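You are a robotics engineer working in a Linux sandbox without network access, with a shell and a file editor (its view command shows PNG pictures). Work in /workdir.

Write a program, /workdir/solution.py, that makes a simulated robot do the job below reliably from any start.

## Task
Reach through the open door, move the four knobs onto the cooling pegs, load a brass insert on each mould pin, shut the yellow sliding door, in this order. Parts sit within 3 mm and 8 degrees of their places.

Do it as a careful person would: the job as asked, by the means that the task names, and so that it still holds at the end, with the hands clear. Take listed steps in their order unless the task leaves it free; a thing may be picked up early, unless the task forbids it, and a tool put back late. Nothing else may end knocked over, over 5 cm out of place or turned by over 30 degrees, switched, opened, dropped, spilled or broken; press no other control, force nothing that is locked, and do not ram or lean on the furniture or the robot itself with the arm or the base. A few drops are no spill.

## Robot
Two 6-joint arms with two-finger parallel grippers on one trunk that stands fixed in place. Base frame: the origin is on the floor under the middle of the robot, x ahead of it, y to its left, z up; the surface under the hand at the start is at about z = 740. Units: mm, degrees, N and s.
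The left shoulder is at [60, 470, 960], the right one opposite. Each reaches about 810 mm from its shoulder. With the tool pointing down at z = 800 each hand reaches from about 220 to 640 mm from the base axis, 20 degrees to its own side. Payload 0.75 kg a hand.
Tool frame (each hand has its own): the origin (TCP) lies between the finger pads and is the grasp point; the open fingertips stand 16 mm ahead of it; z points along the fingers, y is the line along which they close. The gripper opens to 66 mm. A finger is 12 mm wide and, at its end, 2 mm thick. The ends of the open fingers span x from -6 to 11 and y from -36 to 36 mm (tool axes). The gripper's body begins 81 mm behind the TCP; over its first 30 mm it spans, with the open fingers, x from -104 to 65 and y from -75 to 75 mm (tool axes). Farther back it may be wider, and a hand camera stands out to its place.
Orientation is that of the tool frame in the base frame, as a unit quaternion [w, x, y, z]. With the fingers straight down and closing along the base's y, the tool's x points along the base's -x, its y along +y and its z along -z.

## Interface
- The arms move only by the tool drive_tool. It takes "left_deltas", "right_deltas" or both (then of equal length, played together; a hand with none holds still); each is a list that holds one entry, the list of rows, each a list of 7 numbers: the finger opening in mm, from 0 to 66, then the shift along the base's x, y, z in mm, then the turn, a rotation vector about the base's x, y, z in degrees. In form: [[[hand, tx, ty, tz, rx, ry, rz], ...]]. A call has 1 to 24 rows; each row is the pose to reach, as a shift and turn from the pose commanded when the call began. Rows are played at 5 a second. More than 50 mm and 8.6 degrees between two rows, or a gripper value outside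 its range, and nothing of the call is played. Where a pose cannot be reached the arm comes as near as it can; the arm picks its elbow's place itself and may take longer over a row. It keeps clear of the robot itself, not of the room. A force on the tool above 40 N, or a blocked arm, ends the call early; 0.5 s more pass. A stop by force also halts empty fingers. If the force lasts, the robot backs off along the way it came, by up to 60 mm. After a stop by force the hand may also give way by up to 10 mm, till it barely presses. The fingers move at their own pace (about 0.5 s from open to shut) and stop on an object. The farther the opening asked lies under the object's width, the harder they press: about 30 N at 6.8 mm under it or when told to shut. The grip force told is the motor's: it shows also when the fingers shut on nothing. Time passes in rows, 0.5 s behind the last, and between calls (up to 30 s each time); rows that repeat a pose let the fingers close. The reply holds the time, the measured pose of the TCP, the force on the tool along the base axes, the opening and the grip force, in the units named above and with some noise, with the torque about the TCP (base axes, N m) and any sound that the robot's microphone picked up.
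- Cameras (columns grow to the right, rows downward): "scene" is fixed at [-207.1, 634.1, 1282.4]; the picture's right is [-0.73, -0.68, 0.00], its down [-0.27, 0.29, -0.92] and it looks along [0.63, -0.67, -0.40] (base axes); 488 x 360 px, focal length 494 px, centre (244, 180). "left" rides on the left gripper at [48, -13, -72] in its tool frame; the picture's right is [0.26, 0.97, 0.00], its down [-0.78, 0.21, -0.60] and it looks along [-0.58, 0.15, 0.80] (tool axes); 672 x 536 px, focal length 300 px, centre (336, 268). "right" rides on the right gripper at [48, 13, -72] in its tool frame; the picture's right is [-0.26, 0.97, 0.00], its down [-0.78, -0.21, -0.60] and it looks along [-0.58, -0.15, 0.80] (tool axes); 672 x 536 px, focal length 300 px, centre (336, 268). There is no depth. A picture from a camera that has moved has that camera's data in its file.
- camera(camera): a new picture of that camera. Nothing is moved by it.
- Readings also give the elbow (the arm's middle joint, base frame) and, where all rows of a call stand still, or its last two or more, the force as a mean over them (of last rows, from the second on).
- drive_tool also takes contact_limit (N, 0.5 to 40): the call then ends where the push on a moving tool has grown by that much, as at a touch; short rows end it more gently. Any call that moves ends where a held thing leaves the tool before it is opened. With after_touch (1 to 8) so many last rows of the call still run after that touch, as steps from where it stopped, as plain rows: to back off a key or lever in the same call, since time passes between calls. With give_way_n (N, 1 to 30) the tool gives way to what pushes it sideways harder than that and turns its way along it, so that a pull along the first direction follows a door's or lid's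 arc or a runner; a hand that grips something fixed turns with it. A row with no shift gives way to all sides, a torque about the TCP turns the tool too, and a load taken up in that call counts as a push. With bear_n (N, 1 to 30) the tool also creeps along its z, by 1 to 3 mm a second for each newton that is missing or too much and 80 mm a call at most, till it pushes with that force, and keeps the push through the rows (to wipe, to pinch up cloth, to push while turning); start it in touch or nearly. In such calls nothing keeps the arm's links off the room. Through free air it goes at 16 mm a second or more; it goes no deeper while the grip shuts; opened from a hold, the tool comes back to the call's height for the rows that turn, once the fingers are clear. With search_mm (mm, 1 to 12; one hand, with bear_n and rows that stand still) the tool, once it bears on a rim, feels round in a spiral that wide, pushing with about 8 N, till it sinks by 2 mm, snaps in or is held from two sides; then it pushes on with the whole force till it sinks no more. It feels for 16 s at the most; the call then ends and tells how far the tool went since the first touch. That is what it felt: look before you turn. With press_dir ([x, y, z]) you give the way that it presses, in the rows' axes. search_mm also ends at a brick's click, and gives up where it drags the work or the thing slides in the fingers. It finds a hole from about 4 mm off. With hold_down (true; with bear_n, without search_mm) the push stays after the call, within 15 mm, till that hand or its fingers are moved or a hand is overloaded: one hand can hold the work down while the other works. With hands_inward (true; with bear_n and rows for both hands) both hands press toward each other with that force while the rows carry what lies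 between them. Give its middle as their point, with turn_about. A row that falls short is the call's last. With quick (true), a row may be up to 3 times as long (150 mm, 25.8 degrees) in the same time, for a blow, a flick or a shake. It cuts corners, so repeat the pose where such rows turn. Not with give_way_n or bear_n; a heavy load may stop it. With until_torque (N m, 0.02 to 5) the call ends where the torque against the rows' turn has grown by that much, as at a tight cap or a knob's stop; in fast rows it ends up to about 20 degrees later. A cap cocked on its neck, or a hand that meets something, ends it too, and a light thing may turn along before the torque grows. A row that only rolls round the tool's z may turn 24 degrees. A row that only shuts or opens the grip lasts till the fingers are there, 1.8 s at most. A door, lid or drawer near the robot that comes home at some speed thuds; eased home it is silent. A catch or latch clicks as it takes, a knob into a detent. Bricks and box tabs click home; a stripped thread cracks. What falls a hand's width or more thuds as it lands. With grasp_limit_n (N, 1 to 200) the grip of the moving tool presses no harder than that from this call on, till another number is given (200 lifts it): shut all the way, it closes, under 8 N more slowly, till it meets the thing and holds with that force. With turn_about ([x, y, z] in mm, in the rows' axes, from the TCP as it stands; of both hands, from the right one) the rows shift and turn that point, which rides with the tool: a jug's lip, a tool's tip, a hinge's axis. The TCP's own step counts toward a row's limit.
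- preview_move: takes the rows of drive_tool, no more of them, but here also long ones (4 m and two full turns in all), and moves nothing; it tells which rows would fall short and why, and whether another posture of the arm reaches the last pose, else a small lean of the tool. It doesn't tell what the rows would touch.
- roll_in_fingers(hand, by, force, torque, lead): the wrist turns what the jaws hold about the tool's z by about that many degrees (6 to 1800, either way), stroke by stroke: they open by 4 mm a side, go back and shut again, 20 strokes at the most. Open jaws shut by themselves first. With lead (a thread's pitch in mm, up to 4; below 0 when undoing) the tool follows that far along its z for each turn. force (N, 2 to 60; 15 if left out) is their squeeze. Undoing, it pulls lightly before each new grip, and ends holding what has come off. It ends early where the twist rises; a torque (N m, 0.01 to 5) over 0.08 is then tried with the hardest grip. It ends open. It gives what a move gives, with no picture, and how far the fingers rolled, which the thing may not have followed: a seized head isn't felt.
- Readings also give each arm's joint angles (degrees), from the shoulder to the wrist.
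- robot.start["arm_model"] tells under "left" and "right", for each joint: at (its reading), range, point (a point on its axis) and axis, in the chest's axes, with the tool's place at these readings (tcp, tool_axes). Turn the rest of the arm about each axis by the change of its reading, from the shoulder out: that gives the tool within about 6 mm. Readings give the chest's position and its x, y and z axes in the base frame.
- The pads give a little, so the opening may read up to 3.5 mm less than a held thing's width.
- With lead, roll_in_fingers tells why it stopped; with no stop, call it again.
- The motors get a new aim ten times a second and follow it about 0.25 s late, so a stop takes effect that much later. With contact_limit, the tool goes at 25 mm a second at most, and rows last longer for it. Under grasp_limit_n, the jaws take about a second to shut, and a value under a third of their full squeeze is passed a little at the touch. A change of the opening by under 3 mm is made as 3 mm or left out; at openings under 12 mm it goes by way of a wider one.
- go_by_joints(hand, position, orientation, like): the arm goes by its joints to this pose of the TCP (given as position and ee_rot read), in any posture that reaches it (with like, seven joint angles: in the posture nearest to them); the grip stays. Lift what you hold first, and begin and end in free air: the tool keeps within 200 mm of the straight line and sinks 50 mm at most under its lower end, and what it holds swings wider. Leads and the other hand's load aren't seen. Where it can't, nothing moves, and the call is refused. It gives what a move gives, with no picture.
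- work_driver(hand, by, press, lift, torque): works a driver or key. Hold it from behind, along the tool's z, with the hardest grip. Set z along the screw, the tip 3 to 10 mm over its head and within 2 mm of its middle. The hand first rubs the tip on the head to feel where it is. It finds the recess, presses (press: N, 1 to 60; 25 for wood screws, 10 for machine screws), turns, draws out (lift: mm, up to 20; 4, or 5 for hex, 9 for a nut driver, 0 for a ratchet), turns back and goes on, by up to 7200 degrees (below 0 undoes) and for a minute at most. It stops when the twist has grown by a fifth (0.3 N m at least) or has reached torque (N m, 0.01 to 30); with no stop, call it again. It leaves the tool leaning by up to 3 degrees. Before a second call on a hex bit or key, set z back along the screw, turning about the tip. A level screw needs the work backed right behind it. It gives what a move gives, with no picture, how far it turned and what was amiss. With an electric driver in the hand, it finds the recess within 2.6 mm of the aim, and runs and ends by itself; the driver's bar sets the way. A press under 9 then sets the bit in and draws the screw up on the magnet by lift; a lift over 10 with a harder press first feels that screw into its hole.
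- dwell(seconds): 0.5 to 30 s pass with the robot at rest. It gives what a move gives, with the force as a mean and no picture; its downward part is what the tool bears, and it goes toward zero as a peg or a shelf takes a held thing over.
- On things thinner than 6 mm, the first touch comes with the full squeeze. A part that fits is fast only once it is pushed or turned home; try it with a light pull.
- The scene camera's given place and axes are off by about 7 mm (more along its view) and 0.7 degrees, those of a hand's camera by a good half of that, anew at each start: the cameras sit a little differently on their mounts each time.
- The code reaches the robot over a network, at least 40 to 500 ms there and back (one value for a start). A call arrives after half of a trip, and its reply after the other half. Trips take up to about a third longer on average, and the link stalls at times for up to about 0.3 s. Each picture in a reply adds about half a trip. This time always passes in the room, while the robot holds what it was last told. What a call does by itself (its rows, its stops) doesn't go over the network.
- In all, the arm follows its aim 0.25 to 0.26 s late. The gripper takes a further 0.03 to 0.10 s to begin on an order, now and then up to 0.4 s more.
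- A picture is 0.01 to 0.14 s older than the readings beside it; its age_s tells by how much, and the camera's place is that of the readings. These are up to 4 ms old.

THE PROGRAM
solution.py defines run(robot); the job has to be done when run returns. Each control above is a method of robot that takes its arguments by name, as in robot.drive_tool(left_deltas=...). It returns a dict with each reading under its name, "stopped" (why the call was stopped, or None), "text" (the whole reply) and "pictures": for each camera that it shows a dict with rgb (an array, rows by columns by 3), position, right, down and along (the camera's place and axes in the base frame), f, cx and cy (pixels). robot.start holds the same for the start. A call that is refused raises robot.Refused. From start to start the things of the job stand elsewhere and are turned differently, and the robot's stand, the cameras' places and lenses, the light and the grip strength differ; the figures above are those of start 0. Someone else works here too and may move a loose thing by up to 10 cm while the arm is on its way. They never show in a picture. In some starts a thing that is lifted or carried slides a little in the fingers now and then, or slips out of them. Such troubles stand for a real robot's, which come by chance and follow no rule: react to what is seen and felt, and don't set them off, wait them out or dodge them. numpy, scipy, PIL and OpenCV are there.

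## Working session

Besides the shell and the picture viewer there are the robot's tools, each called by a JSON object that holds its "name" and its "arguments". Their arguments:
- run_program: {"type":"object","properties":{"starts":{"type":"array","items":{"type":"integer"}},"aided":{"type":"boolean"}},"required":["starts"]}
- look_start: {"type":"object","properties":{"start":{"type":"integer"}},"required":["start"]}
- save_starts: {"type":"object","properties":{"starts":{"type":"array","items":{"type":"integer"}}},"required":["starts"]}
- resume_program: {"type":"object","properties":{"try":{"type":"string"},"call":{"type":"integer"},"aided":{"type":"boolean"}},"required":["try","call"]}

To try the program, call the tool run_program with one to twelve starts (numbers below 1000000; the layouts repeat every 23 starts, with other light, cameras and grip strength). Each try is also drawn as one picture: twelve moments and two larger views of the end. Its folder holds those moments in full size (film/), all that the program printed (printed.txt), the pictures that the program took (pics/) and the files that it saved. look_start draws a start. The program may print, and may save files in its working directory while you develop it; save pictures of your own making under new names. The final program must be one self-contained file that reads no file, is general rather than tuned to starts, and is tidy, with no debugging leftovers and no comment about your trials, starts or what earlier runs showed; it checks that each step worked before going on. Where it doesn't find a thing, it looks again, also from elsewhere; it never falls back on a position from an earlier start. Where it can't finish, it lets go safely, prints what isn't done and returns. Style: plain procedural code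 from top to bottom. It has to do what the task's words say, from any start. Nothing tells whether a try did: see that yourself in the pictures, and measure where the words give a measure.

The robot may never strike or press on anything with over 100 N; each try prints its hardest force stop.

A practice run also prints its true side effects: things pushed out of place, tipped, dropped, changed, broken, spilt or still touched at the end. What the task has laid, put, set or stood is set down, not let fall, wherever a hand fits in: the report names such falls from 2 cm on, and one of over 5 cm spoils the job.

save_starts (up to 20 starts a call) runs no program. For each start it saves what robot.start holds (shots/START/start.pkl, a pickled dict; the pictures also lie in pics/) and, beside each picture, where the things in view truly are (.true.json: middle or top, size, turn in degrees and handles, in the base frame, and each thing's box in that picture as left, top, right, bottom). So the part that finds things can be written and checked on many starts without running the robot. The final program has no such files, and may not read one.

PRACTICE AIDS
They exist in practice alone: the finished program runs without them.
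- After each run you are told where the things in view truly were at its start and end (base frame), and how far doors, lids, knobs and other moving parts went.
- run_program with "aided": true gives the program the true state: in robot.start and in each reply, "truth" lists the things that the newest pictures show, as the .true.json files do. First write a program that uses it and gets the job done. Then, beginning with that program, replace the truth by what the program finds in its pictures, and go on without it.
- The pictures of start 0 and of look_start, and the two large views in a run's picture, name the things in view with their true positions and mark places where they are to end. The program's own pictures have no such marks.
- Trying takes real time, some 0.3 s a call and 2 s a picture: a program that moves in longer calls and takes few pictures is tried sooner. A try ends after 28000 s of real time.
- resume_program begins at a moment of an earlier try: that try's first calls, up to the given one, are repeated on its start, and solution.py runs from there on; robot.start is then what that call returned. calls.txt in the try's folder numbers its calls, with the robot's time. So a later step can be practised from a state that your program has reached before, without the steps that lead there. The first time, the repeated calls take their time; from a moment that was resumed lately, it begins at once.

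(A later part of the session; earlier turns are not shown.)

```bash
cd /workdir; wc -l src/*.py; cat build.sh; cat src/p1.py
```

```text
  762 src/p1.py
  280 src/p2.py
  290 src/p3.py
  196 src/p4.py
  527 src/p5.py
 2055 total
#!/bin/bash
# build.sh [RUN CALL [door]]
cd /workdir
R=None
if [ -n "$1" ]; then R="('$(ls -d /workdir/runs/$1*| tail -1)/dbg.pkl', $2${3:+, 1})"; fi
(cat src/p[0-9].py; echo; echo "RESUME = $R"; cat dev/dbg.py) > solution.py
python3 -c "import solution"
"""Take the four knobs off the mould, load a brass insert on each pin and shut the door.

The hand cameras see the machine's edges, which tell both where the machine stands and how far the
arms' readings are off. Every part is looked at again before it is gripped, while it is held and
after it is let go. Lengths are in mm, angles in degrees.
"""
from contextlib import suppress
from itertools import product
from types import SimpleNamespace

import cv2
import numpy as np
from scipy.linalg import block_diag
from scipy.optimize import linear_sum_assignment
from scipy.spatial.transform import Rotation

UP = np.array([0.0, 0.0, 1.0])
HANDS = ("left", "right")
LOG = []
SKEW = lambda pin: 0
NOTE = TRACE = SEEN = SNAP = lambda *a: None

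# ---------------------------------------------------------------------------------------------
# The equipment. x and y count from the middle of the mould, z from the floor. Each frame has its
# own shift and turn, which is measured; the machine's carries the others.
# ---------------------------------------------------------------------------------------------
FRAMES = ("machine", "mould", "cooling", "rack", "door")
TABLE_Z = 740.0
MOULD_Z = 835.0
PLATE_Z = 752.0
DOOR_TRAVEL = 395.0
# The door's gap when it is open, when it is slid aside to get behind it, and what is aimed at to shut it.
DOOR_WIDE, DOOR_AJAR, DOOR_HOME = 390.0, 30.0, -15.0
HANDLE = np.array([-126.2, 235.4, 930.0])
HANDLE_RADIUS, HANDLE_HALF = 8.0, 66.0
DISC_RADIUS = 21.8
PIN_RADIUS, PIN_TOP_RADIUS = 4.0, 2.9
PIN_HEIGHT = {"mould": 15.0, "cooling": 13.8, "rack": 6.8}
PINS = {
    "mould": [(x, y, MOULD_Z) for x in (42.2, -42.2) for y in (43.6, -43.6)],
    "cooling": [(-193.0, -190.0 + 70.0 * k, PLATE_Z) for k in (1.5, 0.5, -0.5, -1.5)],
    "rack": [(-193.0, 170.0 + 50.0 * k, PLATE_Z) for k in (1.5, 0.5, -0.5, -1.5)],
}

SPOTS = [(-130.0, y, TABLE_Z) for y in range(-200, 151, 50)] + [(x, 10.0, TABLE_Z) for x in (-170, -205)]

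# Colour mixes (red, green, blue) that are higher inside an outline than outside.
YELLOW = np.array([0.5, 0.5, -1.0])
BLUISH = np.array([-1.0, 0.0, 1.0])
STEEL = np.array([-4.0, 0.0, 4.0])
DARK_STEEL = np.array([1.5, 0.0, -2.5])
BRIGHT = np.array([0.33, 0.34, 0.33])
REDDISH = np.array([1.0, 0.0, 0.0])
BRASS = np.array([1.2, 0.0, -2.0])
GREY = np.column_stack([BRIGHT + 0.3 * REDDISH, 2 * BLUISH, 2 * BLUISH - 0.7 * BRIGHT, -BLUISH])

# name: frame, lowest corner, highest corner, colour of the outline if it serves as a landmark
BOXES = {
    "table": ("machine", (-330, -1200, 700), (700, 1200, TABLE_Z), None),
    "sill": ("machine", (-92.6, -210, TABLE_Z), (-68.8, 600, 754), None),
    "bed": ("machine", (-68.8, -208, TABLE_Z), (440, 208, 779.7), None),
    "slide": ("mould", (-69.5, -97, 783), (69.5, 97, 789.5), None),
    "runners": ("machine", (-66, -91, 779.7), (400, 91, 784.5), None),
    "mould": ("mould", (-63.7, -84.6, 789.5), (62.2, 84.6, MOULD_Z), DARK_STEEL),
    "left panel": ("machine", (-48, 200, 775), (402.6, 210, 860), None),
    "right panel": ("machine", (-48, -210, 775), (402.6, -200, 860), None),
    "left pane": ("machine", (-48, 202, 866), (440, 209, 1300), None),
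    "right pane": ("machine", (-48, -209, 866), (440, -202, 1300), None),
    "left post": ("machine", (-66, 194.8, 779.7), (-48, 210, 1300), YELLOW),
    "right post": ("machine", (-66, -210, 779.7), (-48, -194.8, 1300), YELLOW),
    "top rail": ("machine", (-100, -215, 1275), (-47, 610, 1320), None),
    "press": ("machine", (170, -150, 925), (420, 150, 1300), None),
    "door": ("door", (-85.8, 195.6, 758), (-75.5, 595.3, 1280), YELLOW),
    "handle foot": ("door", (-126, 227.4, 862), (-86, 243.4, 878), None),
    "handle head": ("door", (-126, 227.4, 982), (-86, 243.4, 998), None),
    "cooling": ("cooling", (-234.7, -339.6, TABLE_Z), (-165.6, -40.7, PLATE_Z), None),
    "rack": ("rack", (-224.8, 60.5, TABLE_Z), (-175.5, 279.8, PLATE_Z), -BRIGHT),
}
DOOR_BOXES = ("door", "handle", "handle foot", "handle head")
# More landmarks: the tops of the sill and the cooling plate, whose sides mirror the table, the
# panels as far as the panes leave them bare, and the feet of the left panel and of the bed.
FACES = (("machine", (-92.6, -200, 753.6), (-60, 200, 753.6), STEEL),
         ("machine", (-92.6, 215, 753.6), (-69, 590, 753.6), STEEL),
         ("cooling", (-234.9, -339.8, 750.7), (-165.4, -40.5, PLATE_Z), BLUISH),
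         ("machine", (-48, 200, 779.7), (402.6, 206.7, 860), YELLOW),
         ("machine", (-48, -206.7, 779.7), (402.6, -200, 860), YELLOW),
         ("machine", (-48, 205, 778.8), (402.6, 209.8, 778.8), YELLOW),
         ("machine", (-60, 200, TABLE_Z), (402.6, 208, TABLE_Z), -BRIGHT))
# Room kept free for the leaflet stand beside the machine, and the robot's own deck (base frame).
LEAFLET_ROOM = [((-150, -750, 740), (200, -225, 830)), ((-110, -750, 740), (200, -225, 920)),
                ((-50, -750, 740), (200, -225, 1010)), ((-215, -750, 740), (200, -400, 800))]
DECK = ((-220, -620, 780), (178, 620, 833))

# rings: radius and height above the middle along the part's outline; grip_at: height of the grip
KNOB = SimpleNamespace(name="knob", rings=((22, -14), (19, 9), (15.5, 14)), half=14.0, radius=22.0,
                       colour=GREY, likely=0.65, sure=0.85, reversible=False, goal="cooling",
                       opening=58.0, gaps=(22, 47), grip_at=-3.0)
INSERT = SimpleNamespace(name="insert", rings=((7.8, -9), (7.8, 9)), half=9.0, radius=8.0,
                         colour=BRASS, likely=0.5, sure=0.7, reversible=True, goal="mould",
                         opening=34.0, gaps=(9, 19.5), grip_at=1.2)
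BORE_RADIUS, BORE_END = 4.4, 8.6
FLUTES = 16
LEANING = 32.0
EDGE_ERROR = 0.3

# ---------------------------------------------------------------------------------------------
# The hand (tool frame). A finger's y counts outward from its gripping face.
# ---------------------------------------------------------------------------------------------
GRIP_POINT = np.array([3.5, 0.0, 11.0])
FINGER_EDGES = np.array([[(8.6, -0.7, 14.9), (0.1, -0.9, 14.6)],
                         [(-0.1, -0.9, 15.4), (-23.9, 5.6, -52.1)],
                         [(8.6, 0.6, 16.8), (18.5, 20.5, -30.8)]])
FINGER_PIECES = [np.array(p, float) for p in (
    [(8.5, 0, 17), (0, 0, 15.5), (8.5, 2, 17), (0, 2, 15.5), (-29, 8, -50), (-29, 25, -50),
     (17, 6, -33), (18, 19, -33), (15, 8, -55), (15, 25, -55)],
    [(x, y, z) for x, z in ((17, -33), (27, -42), (28, -48), (24, -56), (21, -66), (-29, -50),
                            (-25, -66)) for y in (6, 25)])]
# z, and the spans in x and y there
FINGER_SECTIONS = ((16.5, 0, 8.6, -0.9, 1.2), (11, -1.7, 9.8, -0.5, 3), (4, -4.3, 11.3, 0.2, 5.7),
                   (-5, -7.6, 13.2, 1.1, 9.3), (-16, -12, 15.5, 2.2, 13.6), (-29, -17, 18, 3.5, 19.5),
                   (-43, -23, 28, 5, 25), (-57, -27, 25, 6, 25))
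# Middle and radius: the fingers' rail, the brackets on both sides and the wrist.
BODY_SPHERES = (*((0, y, -88, 28) for y in (-52, -26, 0, 26, 52)), (38, 0, -105, 25),
                (-82, 0, -112, 31), (-45, 0, -128, 26), (0, 0, -125, 38), (0, 0, -160, 38),
                (0, 0, -198, 38))
HOVER = 38.0
DEAR = 10.0
ROUGH = 30.0
RELEASE = 14.0
HANDLE_GRIP = np.array([3.0, 0.0, 5.0])
# The attitudes of the hand to choose from.
YAWS = np.arange(-180.0, 180.0, 10.0)
SKEWS = np.array([-20.0, -10.0, 0.0, 10.0, 20.0])
LEANS = np.arange(-50.0, 81.0, 5.0)
# Half the dead band of each joint, and the joints' range with some room to spare.
PLAY = np.array([0.14, 0.28, 0.32, 0.15, 0.15, 0.15])
JOINT_LOW = np.array([-120.0, -60.0, 28.0, -162.0, 14.0, -164.0])
JOINT_HIGH = np.array([120.0, 66.0, 169.0, 162.0, 118.0, 164.0])


class Setback(Exception):
    """A step did not work and has to be tried again."""


class GiveUp(Exception):
    """A step cannot be done."""


# ---------------------------------------------------------------------------------------------
# Geometry and kinematics
# ---------------------------------------------------------------------------------------------
def unit(v):
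    return v / np.maximum(np.linalg.norm(v, axis=-1, keepdims=True), 1e-9)


def rotation(vector):
    return Rotation.from_rotvec(vector, degrees=True).as_matrix()


def rotation_vector(matrix):
    return Rotation.from_matrix(matrix).as_rotvec(degrees=True)


def about(axis, angle):
    """Rotation matrices about the axis of that index, for an angle or an array of them."""
    angle = np.radians(angle)
    i, j = (axis + 1) % 3, (axis + 2) % 3
    matrix = np.zeros(np.shape(angle) + (3, 3))
    matrix[..., axis, axis] = 1.0
    matrix[..., i, i] = matrix[..., j, j] = np.cos(angle)
    matrix[..., j, i] = np.sin(angle)
    matrix[..., i, j] = -np.sin(angle)
    return matrix


def angle_between(a, b):
    return np.degrees(np.arccos(np.clip(np.sum(unit(a) * unit(b), axis=-1), -1, 1)))


def across(axis):
    """Two unit vectors square to the axis and to each other; the first is level."""
    first = unit(np.cross(UP, axis)) if abs(axis[2]) < 0.9999 else np.array([0.0, 1.0, 0.0])
    return np.array([first, np.cross(axis, first)])


def hand_attitude(yaw, lean):
    """Tool axes with the fingers closing level and leaning from straight down toward yaw."""
    return about(2, yaw) @ about(1, 180.0 - np.asarray(lean))


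def chain(arm, q):
    """Elbow, wrist, TCP and tool axes for one or many sets of the six joint angles."""
    q = np.asarray(q, float)
    swing = about(2, arm.side * q[..., 0])
    elbow = arm.shoulder + (swing @ about(1, q[..., 1] + arm.crook))[..., 2] * arm.lengths[0]
    forearm = swing @ about(1, q[..., 1] + q[..., 2])
    wrist = elbow + forearm[..., 2] * arm.lengths[1]
    axes = (forearm @ about(2, arm.side * q[..., 3]) @ about(1, q[..., 4])
            @ about(2, arm.side * q[..., 5]))
    return elbow, wrist, wrist + axes[..., 2] * arm.lengths[2], axes


def forward(arm, q):
    return chain(arm, q)[2:]


def inverse(arm, position, axes):
    """Joint angles for one or many tool poses, with the elbow up. Out of reach, the elbow is
    straight, which lies outside the joints' range."""
    upper, fore, hand = arm.lengths
    to_wrist = position - axes[..., 2] * hand - arm.shoulder
    heading = np.degrees(np.arctan2(to_wrist[..., 1], to_wrist[..., 0]))
    span = np.linalg.norm(to_wrist, axis=-1)
    aim = angle_between(to_wrist, UP)
    rise, drop = (np.degrees(np.arccos(np.clip((a * a + span ** 2 - b * b) / (2 * a * span), -1, 1)))
                  for a, b in ((upper, fore), (fore, upper)))
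    rest = np.swapaxes(about(2, heading) @ about(1, aim + drop), -1, -2) @ axes
    return np.stack([arm.side * heading, aim - rise - arm.crook, rise + drop + arm.crook,
                     arm.side * np.degrees(np.arctan2(rest[..., 1, 2], rest[..., 0, 2])),
                     np.degrees(np.arccos(np.clip(rest[..., 2, 2], -1, 1))),
                     arm.side * np.degrees(np.arctan2(rest[..., 2, 1], -rest[..., 2, 0]))], axis=-1)


def joints_near(arm, q, position, axes=None):
    """The joint angles nearest to q that give this position and, if given, these axes."""
    for _ in range(2):
        positions, attitudes = forward(arm, q + np.vstack([np.zeros(6), 0.01 * np.eye(6)]))
        misses = position - positions
        if axes is not None:
            misses = np.hstack([misses, 5 * rotation_vector(axes @ np.swapaxes(attitudes, 1, 2))])
        slope = (misses[0] - misses[1:]).T / 0.01
        q = q + np.linalg.solve(slope.T @ slope + 0.01 * np.eye(6), slope.T @ misses[0])
    return q


def picture_axes(picture):
    return Rotation.from_matrix(np.column_stack([picture[k] for k in ("right", "down", "along")])
                                ).as_matrix()


def take_reading(arm, reply):
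    """Note an arm's joints and grip from a reply; the TCP's reading refines the joints'."""
    coarse = np.delete(np.array(reply[arm.name + "_joint angles"], float), 2)
    arm.q = joints_near(arm, coarse, np.array(reply[arm.name + "_position"], float))
    arm.gap = float(reply[arm.name + "_finger_gap"])
    arm.force = np.array(reply[arm.name + "_wrist_force"], float)


def new_arm(start, name):
    model = start["arm_model"][name]
    shoulder, elbow, wrist = (np.array(model["point"][k], float) for k in (1, 3, 5))
    upper = elbow - shoulder
    outward = about(2, -np.sign(shoulder[1]) * model["at"][0])[:, 0]
    arm = SimpleNamespace(
        name=name, side=-np.sign(shoulder[1]), index=12 * HANDS.index(name),
        shoulder=shoulder + np.array(start["chest position"]),
        lengths=np.linalg.norm([upper, wrist - elbow, np.array(model["tcp"]) - wrist], axis=1),
        crook=np.degrees(np.arctan2(upper @ outward, upper[2])) - model["at"][1],
        opening=66.0, held=None, grip=None, parked=False)
    take_reading(arm, start)
    arm.command = arm.q.copy()
    position, axes = forward(arm, arm.q)
    picture = start["pictures"][name]
    arm.mount = (np.array(picture["position"]) - position) @ axes, axes.T @ picture_axes(picture)
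    return arm


# ---------------------------------------------------------------------------------------------
# What is believed about the arms' errors and the equipment's place (a Kalman filter). For each
# arm: six joint offsets, the camera's shift and its turn; for each frame: x, y and turn.
# ---------------------------------------------------------------------------------------------
def new_world(robot):
    arm_spread = [1.0, 1.0, 1.0, 2.5, 2.0, 2.5] + [3.5] * 3 + [0.3] * 3
    frame_spread = [30, 30, 5] + [3, 3, 0.5] + [4, 4, 0.7] * 2 + [1, 6, 0.05]
    return SimpleNamespace(
        robot=robot, arms=[new_arm(robot.start, name) for name in HANDS], parts=[],
        state=np.zeros(39), cov=np.diag(np.square(2 * arm_spread + frame_spread)),
        turn_of=KNOB, knob_lost=False, lost_at=None, searched=False, leaflet_back=0.0, setbacks=0,
        detours=0, door_goal=DOOR_WIDE, clicked=False, random=np.random.default_rng(0))


def frame_slice(frame):
    return slice(24 + 3 * FRAMES.index(frame), 27 + 3 * FRAMES.index(frame))


def frame_pose(state, frame):
    """Origin and axes of a frame in the base frame."""
    x, y, turn = state[frame_slice("machine")]
    origin, axes = np.array([x, y, 0.0]), about(2, turn)
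    if frame != "machine":
        x, y, turn = state[frame_slice(frame)]
        origin, axes = origin + axes @ [x, y, 0.0], axes @ about(2, turn)
    return origin, axes


def placed(state, frame, points):
    origin, axes = frame_pose(state, frame)
    return origin + np.asarray(points, float) @ axes.T


def in_machine(world, points):
    """Points of the base frame in the machine's."""
< truncated lines 317-502 >
...a, corners, count):
    """Points along the outline of a convex body, and the outward normals in the picture."""
    pixels = project(camera, corners)
    hull = cv2.convexHull(pixels.astype(np.float32), returnPoints=False)[:, 0]
    hull = np.append(hull, hull[0])
    run = np.append(0, np.cumsum(np.linalg.norm(np.diff(pixels[hull], axis=0), axis=1)))
    stops = np.linspace(0, run[-1], count, endpoint=False)
    points = np.column_stack([np.interp(stops, run, corners[hull, k]) for k in range(3)])
    pixels = project(camera, points)
    normals = unit(np.roll(pixels, 1, 0) - np.roll(pixels, -1, 0))[:, ::-1] * [1, -1]
    return points, normals * np.sign(np.sum((pixels - pixels.mean(0)) * normals))


def line_outline(camera, start, end, outward, count):
    """Points along a straight edge, and its normals in the picture on the outward side."""
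    points = start + np.outer((np.arange(count) + 0.5) / count, end - start)
    pixels = project(camera, points)
    normals = unit(project(camera, points + unit(end - start)) - pixels)[:, ::-1] * [1, -1]
    side = np.sum((project(camera, points + outward) - pixels) * normals, axis=1)
    return points, normals * np.sign(side)[:, None]


def box_outlines(camera, pose, low, high):
    """The edges of a box between a face that the camera sees and one that it doesn't, except at
    the foot of a wall that it only grazes."""
    origin, axes = pose
    eye = (camera.position - origin) @ axes
    corners = np.array([low, high], float)
    facing = np.array([eye < corners[0], eye > corners[1]])
    for k, a, b in product(range(3), (0, 1), (0, 1)):
        i, j = (k + 1) % 3, (k + 2) % 3
        if facing[a, i] != facing[b, j] and high[k] - low[k] > 25:
            ends, outward = corners.copy(), np.zeros(3)
            ends[:, i], ends[:, j] = corners[a, i], corners[b, j]
            outward[[i, j]] = 2 * a - 1, 2 * b - 1
            before, above = (eye - ends[0])[:2] @ outward[:2], eye[2] - high[2]
            if outward[2] >= 0 or high[2] - low[2] < 3 or before > 0.45 * above:
                yield line_outline(camera, *(origin + ends @ axes.T), axes @ outward,
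                                   int((high[k] - low[k]) / 6))


def landmarks(state, camera):
    """The outlines of the equipment, each as frame, colour, points and normals."""
    marks = [(frame, colour, *edge) for frame, low, high, colour in (*BOXES.values(), *FACES)
             if colour is not None
             for edge in box_outlines(camera, frame_pose(state, frame), low, high)]
    handle = placed(state, "door", HANDLE)
    marks += [("door", -YELLOW, *line_outline(camera, edge - 48 * UP, edge + 48 * UP, edge - handle, 16))
              for edge in handle + np.outer([-1, 1], HANDLE_RADIUS * across(unit(handle - camera.position))[0])]
    rounds = [("mould", BRIGHT, foot, DISC_RADIUS, 60) for foot in PINS["mould"]]
    rounds += [(frame, REDDISH, foot + UP * PIN_HEIGHT[frame], PIN_TOP_RADIUS, 16)
               for frame in ("cooling", "rack") for foot in PINS[frame]]
    for frame, colour, centre, radius, count in rounds:
        corners = placed(state, frame, circle(np.array(centre), UP, radius))
        if np.all((corners - camera.position) @ camera.axes[:, 2] > 20):
            points, normals = round_outline(camera, corners, count)
            whole = (frame != "mould") | (np.abs((points - placed(state, frame, UP))
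                                                 @ frame_pose(state, frame)[1][:, 0]) < 60.0)
            marks.append((frame, colour, points[whole], normals[whole]))
    return marks


def contrast(inside, outside, colour):
    """How much more of a colour, or of any of several, lies inside than outside, relative to the
    brightness."""
    step = (inside - outside) @ colour
    if colour.ndim == 2:
        step = step.max(axis=-1)
    return step / ((inside + outside) @ BRIGHT / 2 + 25)


def outline_match(view, points, normals, colour, width):
    """For each point from -1 to 1, how well the picture shows an edge there; and which of the
    points lie in the picture."""
    pixels = project(view.camera, points)
    step = contrast(sample(view.rgb, pixels - width * normals),
                    sample(view.rgb, pixels + width * normals), colour)
    return np.clip(step / 0.4, -1, 1), in_picture(view, points)


def edge_steps(view, pixels, normals, colour, reach):
    """Offsets along the normals, in half pixels up to reach, and the step in colour at each."""
    offsets = np.arange(-reach - 2.5, reach + 2.6, 0.5)
    profile = sample(view.rgb, pixels[:, None] + offsets[:, None] * normals[:, None])
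    inside = (profile[:, :-8] + profile[:, 1:-7] + profile[:, 2:-6] + profile[:, 3:-5]) / 4
    outside = (profile[:, 5:-3] + profile[:, 6:-2] + profile[:, 7:-1] + profile[:, 8:]) / 4
    level = profile.mean(1, keepdims=True)
    return offsets[4:-4], contrast(level + (inside - outside) / 2, level - (inside - outside) / 2, colour)


def find_edges(view, pixels, normals, colour, reach):
    """The best edge within reach along each normal: its pixel, and whether there is one."""
    offsets, steps = edge_steps(view, pixels, normals, colour, reach)
    best = 1 + np.argmax((steps * np.exp(-0.5 * (offsets / reach) ** 2))[:, 1:-1], axis=1)
    rows = np.arange(len(pixels))
    for _ in range(2):
        climb = np.sign(steps[rows, best + 1] - steps[rows, best - 1]).astype(int)
        best = np.clip(np.where(steps[rows, best + climb] > steps[rows, best], best + climb, best),
                       1, len(offsets) - 2)
    before, peak, after = (steps[rows, best + k] for k in (-1, 0, 1))
    shift = offsets[best] + 0.25 * (after - before) / np.maximum(2 * peak - before - after, 1e-6)
    return pixels + shift[:, None] * normals, (peak > 0.1) & (peak >= np.maximum(before, after))


# ---------------------------------------------------------------------------------------------
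# Measuring the camera's mount, the arms' errors and the equipment's place
# ---------------------------------------------------------------------------------------------
def finger_outlines(camera, gap):
    """Three edges near the tip of each finger, as points and normals."""
    edges = []
    for side in (-1, 1):
        middle = finger_points(camera, gap, side, np.array([-2.0, 8.0, -15.0]))
        for edge in FINGER_EDGES:
            start, end = finger_points(camera, gap, side, edge)
            edges.append(line_outline(camera, start, end, unit((start + end) / 2 - middle), 20))
    return [np.array(column) for column in zip(*edges)]


def measure_mount(world, views):
    """Find how a camera sits on its hand from where its views show the open fingers. True if
    each of their edges was found."""
    shift = slice(views[0].arm.index + 6, views[0].arm.index + 9)
    camera, gap = camera_at(world.state, views[0]), views[0].gap
    points, normals = (column.reshape(120, -1) for column in finger_outlines(camera, gap))
    best = np.zeros(3)
    for spread, width in ((4.0, 4.0), (1.2, 2.0)):
        tries = best + spread * world.random.normal(size=(4000, 3))
        pixels = project(camera, points - (tries @ camera.tool[1].T)[:, None])
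        steps = [contrast(sample(view.rgb, pixels - width * normals),
                          sample(view.rgb, pixels + width * normals), -BRIGHT) for view in views]
        best = tries[np.argmax(np.clip(steps, -0.3, 0.6).mean((0, 2)))]

    def pixels_for(state):
        camera = camera_at(state, views[0])
        return project(camera, finger_outlines(camera, gap)[0].reshape(-1, 3))

    def misses(state):
        return np.sum((pixels_for(state) - edges) * normals, axis=-1)[found] / 2.5

    estimate = world.state.copy()
    estimate[shift] += best
    for reach in (5.0, 3.0):
        edges, found = (np.array(column) for column in zip(
            *(find_edges(view, pixels_for(estimate), normals, -BRIGHT, reach) for view in views)))
        estimate, cov = fit_step(misses, estimate, world.state, world.cov, reach / 5)
    world.state, world.cov = estimate, cov
    found[found] = np.abs(misses(estimate)) < 0.6
    LOG.append(("wide", found.any(0).reshape(6, -1).mean(1)))
    return found.any(0).reshape(6, -1).mean(1).min() > 0.5


def measure_attitude(world, view):
    """Turn the camera till the picture's straight lines run along the machine's axes."""
    grey = (255 * (view.rgb @ BRIGHT / 255) ** 0.6).astype(np.uint8)
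    lines = cv2.createLineSegmentDetector().detect(grey)[0].reshape(-1, 2, 2) + 0.5
    lengths = np.linalg.norm(lines[:, 0] - lines[:, 1], axis=1)
    lines, weights = lines[lengths > 25], np.minimum(lengths[lengths > 25], 120)

    def planes(state):
        rays = rays_through(camera_at(state, view), lines)
        return unit(np.cross(rays[:, 0], rays[:, 1])) @ frame_pose(state, "machine")[1]

    normals, best = planes(world.state), np.zeros(3)
    for spread, sharpness in (((7, 7, 20), 0.02), ((1.5, 1.5, 1.5), 0.006)):
        tries = best + world.random.uniform(-1, 1, (12000, 3)) * spread
        off = np.abs(rotation(tries) @ normals.T).min(1)
        best = tries[np.argmax(np.exp(-(off / sharpness) ** 2) @ weights)]

    def attitude(state):
        return frame_pose(state, "machine")[1].T @ camera_at(state, view).axes

    seen, estimate = rotation(best) @ attitude(world.state), world.state
    for _ in range(2):
        estimate, cov = fit_step(lambda s: rotation_vector(attitude(s) @ seen.T) / 0.4,
                                 estimate, world.state, world.cov, 1e3)
    world.state, world.cov = estimate, cov


def search_frame(world, views, frame, xs, ys, step):
    """Move a frame to where its outlines fit the views best, near any of these shifts."""
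    index = frame_slice(frame).start
    nearby = np.array(list(product(np.linspace(-step / 2, step / 2, 11), repeat=2)))
    best = (-np.inf, None)
    for node in product(xs, ys):
        state = world.state.copy()
        state[index:index + 2] = node
        shifts = np.pad(nearby, ((0, 0), (0, 1))) @ frame_pose(state, frame)[1].T
        score = np.zeros(len(nearby))
        for view in views:
            for own, colour, points, normals in landmarks(state, view.camera):
                if frame in ("machine", own):
                    match, shown = outline_match(view, points[::2] + shifts[:, None], normals[::2],
                                                 colour, 4.0)
                    score += np.sum((match - 0.2) * shown, axis=1)
        best = max(best, (score.max(), tuple(node + nearby[np.argmax(score)])))
    world.state[index:index + 2] = best[1]


def likeliest_change(world, slope, strengths):
    """The change of state that puts most outline points on edges. slope tells how it moves each
    point along its normal, strengths how strong the edges are there, in steps of half a pixel."""
    root = np.linalg.cholesky(world.cov)
    effects, sizes, directions = np.linalg.svd(slope @ root, full_matrices=False)
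    effects, directions = (effects * sizes)[:, :9], directions[:9]
    stride = np.linalg.norm(effects, axis=0) / np.sqrt(len(effects))
    rows, middle = np.arange(len(strengths)), strengths.shape[1] // 2
    tries = world.random.normal(size=(2500, len(directions))) * world.random.uniform(0, 3.5, (2500, 1))
    for blur in (7.0, 5.0, 3.5, 2.5, 1.8, 1.2):
        kernel = np.exp(-0.5 * (np.arange(-3 * blur, 3 * blur, 0.5) / blur) ** 2)
        merit = np.max([np.roll(strengths, k - len(kernel) // 2, 1) * weight
                        for k, weight in enumerate(kernel)], axis=0)
        columns = np.clip(np.rint(2 * tries @ effects.T).astype(int) + middle, 0, 2 * middle)
        scores = merit[rows, columns].sum(1) - 0.5 * np.square(tries).sum(1)
        best = tries[np.argsort(-scores)[:100]]
        jumps = world.random.normal(size=(1500, len(directions))) * np.minimum(0.3 * blur / stride, 0.6)
        tries = np.vstack([best, np.tile(best, (15, 1)) + jumps])
    LOG.append(("wide", np.round(stride, 1), np.round(best[0], 1)))
    return root @ (best[0] @ directions)


def measure_place(world, view):
    """Fit the equipment's outlines to a view. Returns how many points of each frame fit, and how
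    many should have."""
    drift = np.zeros(len(world.state))
    drift[frame_slice("mould").start:] = [0.2, 0.2, 0.02] * 3 + [0.1, 0.5, 0.0]
    world.cov = world.cov + np.diag(drift ** 2)
    set_camera(world, view)
    obstacles = in_the_way(world, view, keep_free=True)
    marks = landmarks(world.state, view.camera)
    points, normals = (np.concatenate([m[k] for m in marks]) for k in (2, 3))
    owner = np.concatenate([np.full(len(m[2]), k) for k, m in enumerate(marks)])
    shown = in_picture(view, points)
    shown[shown] = in_sight(view.camera.position, obstacles, points[shown])
    points, normals, owner = points[shown], normals[shown], owner[shown]
    frames = np.array([FRAMES.index(m[0]) for m in marks])[owner]

    def poses(state):
        origins, axes = zip(*(frame_pose(state, frame) for frame in FRAMES))
        return np.array(origins)[frames], np.array(axes)[frames]

    origins, axes = poses(world.state)
    local = np.einsum("ni,nij->nj", points - origins, axes)

    def pixels(state):
        origins, axes = poses(state)
        return project(camera_at(state, view), origins + np.einsum("nij,nj->ni", axes, local))

    def by_outline(function, state, reach):
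        return [function(view, pixels(state)[owner == k], normals[owner == k], marks[k][1], reach)
                for k in np.unique(owner)]

    def misses(state):
        return (np.sum((pixels(state) - edges) * normals, axis=1) / spread)[found]

    # The points of one outline share the error of its place in the model.
    shared = EDGE_ERROR * view.f / np.linalg.norm(points - view.camera.position, axis=1)
    spread = np.sqrt(1.0 + np.bincount(owner)[owner] * shared ** 2)
    strengths = np.concatenate([steps for _, steps in by_outline(edge_steps, world.state, 45.0)])
    slope = slopes(lambda state: np.sum(pixels(state) * normals, axis=1), world.state)[1]
    estimate = world.state + likeliest_change(world, slope, np.clip(strengths / 0.35, 0, 1))
    for reach in (5.0, 4.0, 3.0):
        edges, found = (np.concatenate(column) for column in zip(*by_outline(find_edges, estimate, reach)))
        estimate, cov = fit_step(misses, estimate, world.state, world.cov, 0.6 * reach / spread[found])
    world.state, world.cov = estimate, cov
    set_camera(world, view)
    fitting = frames[found][np.abs(misses(estimate)) * spread[found] < 1.0 + 2 * shared[found]]
    view.debug = (pixels(estimate), edges, found, normals, points, owner, marks)
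    return {frame: (int(np.sum(fitting == k)), int(np.sum(frames == k)))
            for k, frame in enumerate(FRAMES)}


def loosen_arm(world, arm, way):
    """An arm's errors change a little as its posture does."""
    joints = np.arange(arm.index, arm.index + 6)
    world.cov[joints, joints] += np.square([0.04, 0.08, 0.08, 0.1, 0.1, 0.1]) * min(way / 60, 2)
```

```bash
cd /workdir; cat src/p3.py
```

```text
# ---------------------------------------------------------------------------------------------
# Room for the arm, and paths
# ---------------------------------------------------------------------------------------------
def hand_spheres(arm, gap):
    """Centres (tool frame) and radii of spheres that cover the hand and what it holds."""
    spheres = [(x, side * (gap / 2 + y), z, 0.04 * (16.5 - z))
               for z, back, front, inner, outer in FINGER_SECTIONS for side in (-1, 1)
               for x in (back, (back + front) / 2, front) for y in (inner, outer)]
    spheres += [*BODY_SPHERES, (55, 15 * arm.side, -80, 19)]
    if arm.held:
        centre, axis = arm.grip
        spheres += [(*point, 0) for r, h in arm.held.kind.rings
                    for point in circle(centre + h * axis, axis, r, 10)]
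    spheres = np.array(spheres, float)
    return spheres[:, :3], spheres[:, 3]


def arm_cones(world, arm):
    elbow, wrist, position, _ = chain(arm, true_joints(world, arm))
    return [((a + b) / 2, unit(b - a), np.linalg.norm(b - a) / 2 + 25, radius, radius)
            for a, b, radius in ((arm.shoulder, elbow, 50), (elbow, wrist, 50), (wrist, position, 110))]


def other_arm(world, arm):
    return world.arms[arm is world.arms[0]]


def clearance(arm, obstacles, joints, gap):
    """The least distance of the arm from the obstacles at each of these sets of joint angles."""
    centres, radii = hand_spheres(arm, gap)
    radii = np.append(radii, [38] * 4 + [48])
    room = []
    for batch in np.split(joints, range(40, len(joints), 40)):
        elbow, wrist, position, axes = chain(arm, batch)
        points = np.concatenate([position[:, None] + centres @ axes.transpose(0, 2, 1),
                                 np.linspace(wrist, elbow, 6, axis=1)[:, 1:]], axis=1)
        room.append((distance_to(obstacles, points) - radii).min(1))
    return np.concatenate(room)


def reachable(joints):
    return np.all((joints > JOINT_LOW) & (joints < JOINT_HIGH), axis=-1)


def posture_cost(joints):
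    """Low for postures far from a straight elbow, a straight wrist and a twisted hand."""
    return ((np.maximum(90 - joints[..., 2], 0) / 32) ** 2 + np.maximum(35 - joints[..., 4], 0) / 10
            + np.maximum(joints[..., 4] - 100, 0) / 15 + np.log1p((joints[..., 3] / 70) ** 2)
            + np.log1p((joints[..., 5] / 80) ** 2))


def way(start, end):
    """About how far the parts of the hand travel between two sets of joint angles."""
    return np.linalg.norm((end - start) * [9, 9, 7, 3, 4, 2], axis=-1)


def hand_marks(arm, joints):
    """Where the TCP and the hand's farthest corner are."""
    positions, attitudes = forward(arm, joints)
    return np.stack([positions, positions + attitudes @ [-100.0, 0.0, -110.0]], axis=-2)


def waypoints(world, arm, ends):
    """Joint angles drawn by chance round the ends of a move and between them, mostly farther back
    and higher. Some keep the hand's attitude and some the wrist's joints."""
    draw = world.random
    between = ends[0] + np.clip(draw.uniform(-0.6, 1.6, (400, 1)), 0, 1) * (ends[1] - ends[0])
    positions, attitudes = forward(arm, between)
    size = draw.uniform(0.2, 1, (400, 1)) * np.linspace(0.8, 1.6, 400)[:, None]
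    nodes = inverse(arm, positions + size * draw.uniform((-170, -120, -20), (30, 120, 170), (400, 3)),
                    rotation(size * draw.normal(0, 10, (400, 3))) @ attitudes)
    nodes[::2, 3:] = between[::2, 3:] + size[::2] * draw.normal(0, 15, (200, 3))
    return nodes[reachable(nodes)]


def in_steps(start, end, step):
    return np.linspace(start, end, 2 + int(way(start, end) / step))[1:]


def free_steps(clear, start, end):
    """The steps from start straight toward end as far as they are clear, and whether all are."""
    steps = in_steps(start, end, 10.0)
    for first in range(0, len(steps), 12):
        good = clear(steps[first:first + 12])
        if not good.all():
            return steps[:first + np.argmin(good)], False
    return steps, True


def grow_route(clear, ends, nodes):
    """Grow routes from both ends toward the nodes and toward each other. Returns the first whole
    route, or None."""
    trees = [[ends[:1]], [ends[1:]]]
    for turn, aim in enumerate(nodes):
        grown = {}
        for side in (turn % 2, 1 - turn % 2):
            tips = np.array([route[-1] for route in trees[side]])
            route = trees[side][np.argmin(way(tips, aim))]
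            steps, whole = free_steps(clear, route[-1], aim)
            if whole and grown:
                grown[side] = route
                return np.vstack([grown[0], grown[1][::-1]])
            if len(steps) < 3:
                break
            aim = steps[-1 if whole else -2]
            grown[side] = np.vstack([route, aim])
            trees[side].append(grown[side])
    return None


def straightened(clear, route):
    """The route with its corners cut, seen from its last point."""
    stops = np.vstack([route[:1], *(in_steps(a, b, 70.0) for a, b in zip(route, route[1:]))])
    kept = [len(stops) - 1]
    while kept[-1]:
        kept.append(next(k for k in range(kept[-1])
                         if k == kept[-1] - 1 or free_steps(clear, stops[kept[-1]], stops[k])[1]))
    return stops[kept]


def find_path(world, arm, goal):
    """Joint angles to pass through so that the arm keeps clear of everything."""
    obstacles = solids(world, extra=arm_cones(world, other_arm(world, arm)))
    gap = max(arm.gap, arm.opening)
    ends = np.array([true_joints(world, arm), goal])
    room_at_ends, marks_at_ends = clearance(arm, obstacles, ends, gap), hand_marks(arm, ends)

    def clear(joints):
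        gone = np.linalg.norm(hand_marks(arm, joints)[:, None] - marks_at_ends, axis=-1).max(-1)
        needed = np.min(room_at_ends - 1.5 + gone * margin / 180, axis=1)
        return clearance(arm, obstacles, joints, gap) >= np.minimum(needed, margin)

    for margin in (22.0, 15.0, 9.0):
        if free_steps(clear, *ends)[1]:
            return ends[1:]
        nodes = waypoints(world, arm, ends)
        route = grow_route(clear, ends, nodes[clear(nodes)])
        if route is not None:
            LOG.append(("wide", margin))
            return straightened(clear, straightened(clear, route))[1:]
    raise Setback(f"the {arm.name} arm finds no free path")


# ---------------------------------------------------------------------------------------------
# Moving. A joint only follows once its command leads it by its play, so the commands do.
# ---------------------------------------------------------------------------------------------
def play(world, arm, commands, **options):
    """Send commanded joint angles as rows. Returns why the arm was stopped, or None."""
    start, start_axes = forward(arm, arm.command)
    positions, attitudes = forward(arm, np.asarray(commands))
    rows = np.column_stack([np.full(len(positions), arm.opening), positions - start,
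                            rotation_vector(attitudes @ start_axes.T)])
    before = arm.q
    reply = world.robot.drive_tool(**{arm.name + "_deltas": [rows.tolist()]}, **options)
    for each in world.arms:
        take_reading(each, reply)
    arm.command = arm.q.copy() if reply["stopped"] else np.array(commands[-1])
    world.clicked |= "click" in reply["text"]
    loosen_arm(world, arm, way(before, arm.q))
    carry_along(world, arm)
    TRACE(world, arm, before, reply)
    return reply["stopped"]


def carry_along(world, arm):
    if arm.held:
        position, axes = tool_pose(world, arm)
        arm.held.centre, arm.held.axis = position + axes @ arm.grip[0], axes @ arm.grip[1]


def joint_play(arm):
    """Half of each joint's dead band; the shoulder's grows with the load."""
    reach = np.linalg.norm((forward(arm, arm.q)[0] - arm.shoulder)[:2])
    return PLAY + [0, 0.0009 * reach, 0, 0, 0, 0]


def short_steps(arm, commands):
    """The commands after the first, with more put between those too far apart for a row."""
    positions, attitudes = forward(arm, commands)
    shifts = np.linalg.norm(np.diff(positions, axis=0), axis=1)
    turns = np.linalg.norm(rotation_vector(attitudes[1:] @ attitudes[:-1].transpose(0, 2, 1)), axis=1)
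    return np.concatenate([np.linspace(start, end, 2 + int(max(shift / 45, turn / 7.5)))[1:]
                           for start, end, shift, turn in zip(commands, commands[1:], shifts, turns)])


def follow(world, arm, changes):
    """Take the joints through these changes, one a row."""
    start, half_play = arm.q, joint_play(arm)
    lead, last, commands = arm.command - start, np.zeros(6), []
    for change in changes:
        turning = np.abs(change - last) > 0.025
        ahead = np.sign(change - last)
        lead = np.where(turning, ahead * np.maximum(half_play, ahead * lead), lead)
        last = np.where(turning, change, last)
        commands.append(start + change + lead)
    commands = short_steps(arm, np.array([arm.command, *commands, commands[-1]]))
    for batch in np.array_split(commands, 1 + (len(commands) - 1) // 22):
        stopped = play(world, arm, batch)
        if arm.held and arm.gap < arm.held.kind.gaps[0]:
            raise Setback(f"the {arm.held.kind.name} slipped out of the fingers")
        if stopped:
            raise Setback(f"the {arm.name} arm was stopped: {stopped}")
    free = (np.abs(arm.q - start) > 0.12) & (np.abs(arm.q - start - last) < 0.6 * np.abs(last) + 0.1)
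    arm.command = np.where(free, arm.q + np.sign(lead) * half_play, arm.command)


def go(world, arm, goal, pace=28.0):
    """Move straight in the joints to these true angles, by about pace mm a row."""
    change = goal - true_joints(world, arm)
    steps = np.array([0.5] + [1.0] * int(way(0, change) / pace) + [0.5])
    follow(world, arm, np.outer(np.cumsum(steps) / steps.sum(), change))


def nudge(world, arm, shift):
    """Shift the TCP a little, with the wrist's joints left as they are."""
    joints = true_joints(world, arm)
    positions = forward(arm, joints + np.vstack([np.zeros(6), 0.01 * np.eye(6)[:3]]))[0]
    joints[:3] += 0.85 * np.linalg.solve((positions[1:] - positions[0]).T / 0.01, shift)
    go(world, arm, joints, pace=4.0)


def glide(world, arm, position, axes, pace=7.0):
    """Move the TCP straight to a pose nearby, by about pace mm a row."""
    start, start_axes = tool_pose(world, arm)
    turn = rotation_vector(axes @ start_axes.T)
    count = 2 + int((np.linalg.norm(position - start) + 3 * np.linalg.norm(turn)) / pace)
    share = np.linspace(0, 1, count + 1)[1:, None]
    joints = inverse(arm, start + share * (position - start), rotation(share * turn) @ start_axes)
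    if not np.all((joints > JOINT_LOW - 7) & (joints < JOINT_HIGH + 7)):
        raise Setback(f"the {arm.name} arm does not reach")
    follow(world, arm, joints - true_joints(world, arm))


def lift(world, arm, rise):
    position, axes = tool_pose(world, arm)
    glide(world, arm, position + rise * UP, axes)


def strain(arm):
    """How far the command leads the TCP beyond what the joints' play explains."""
    lead, half_play = arm.command - arm.q, joint_play(arm)
    return forward(arm, arm.q + lead - np.clip(lead, -half_play, half_play))[0] - forward(arm, arm.q)[0]


def relax(world, arm):
    """Take back whatever the command leads the joints by, so that the hand no longer presses."""
    play(world, arm, np.linspace(arm.command, arm.q, 5)[1:])


def set_fingers(world, arm, opening):
    arm.opening = opening
    play(world, arm, [arm.command] * 3)


def travel(world, arm, position, axes):
    """Go to a pose on a free path, with the other arm out of the way."""
    idle = other_arm(world, arm)
    if not idle.parked:
        park(world, idle)
    arm.parked = False
    take_path(world, arm, inverse(arm, position, axes))


def take_path(world, arm, goal):
    for joints in find_path(world, arm, goal):
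        go(world, arm, joints)


def park(world, arm):
    position = arm.shoulder + [150, 60 * arm.side, 20]
    take_path(world, arm, inverse(arm, position, hand_attitude(20 * arm.side, 0)))
    arm.parked = True


def take_view(world, arm):
    view = new_view(arm, world.robot.camera(camera=arm.name)["pictures"][arm.name])
    arm.q = view.q
    carry_along(world, arm)
    return view


def look(world, arm):
    view = take_view(world, arm)
    try:
        study(world, view)
    finally:
        SEEN(world, view)
    return view
```

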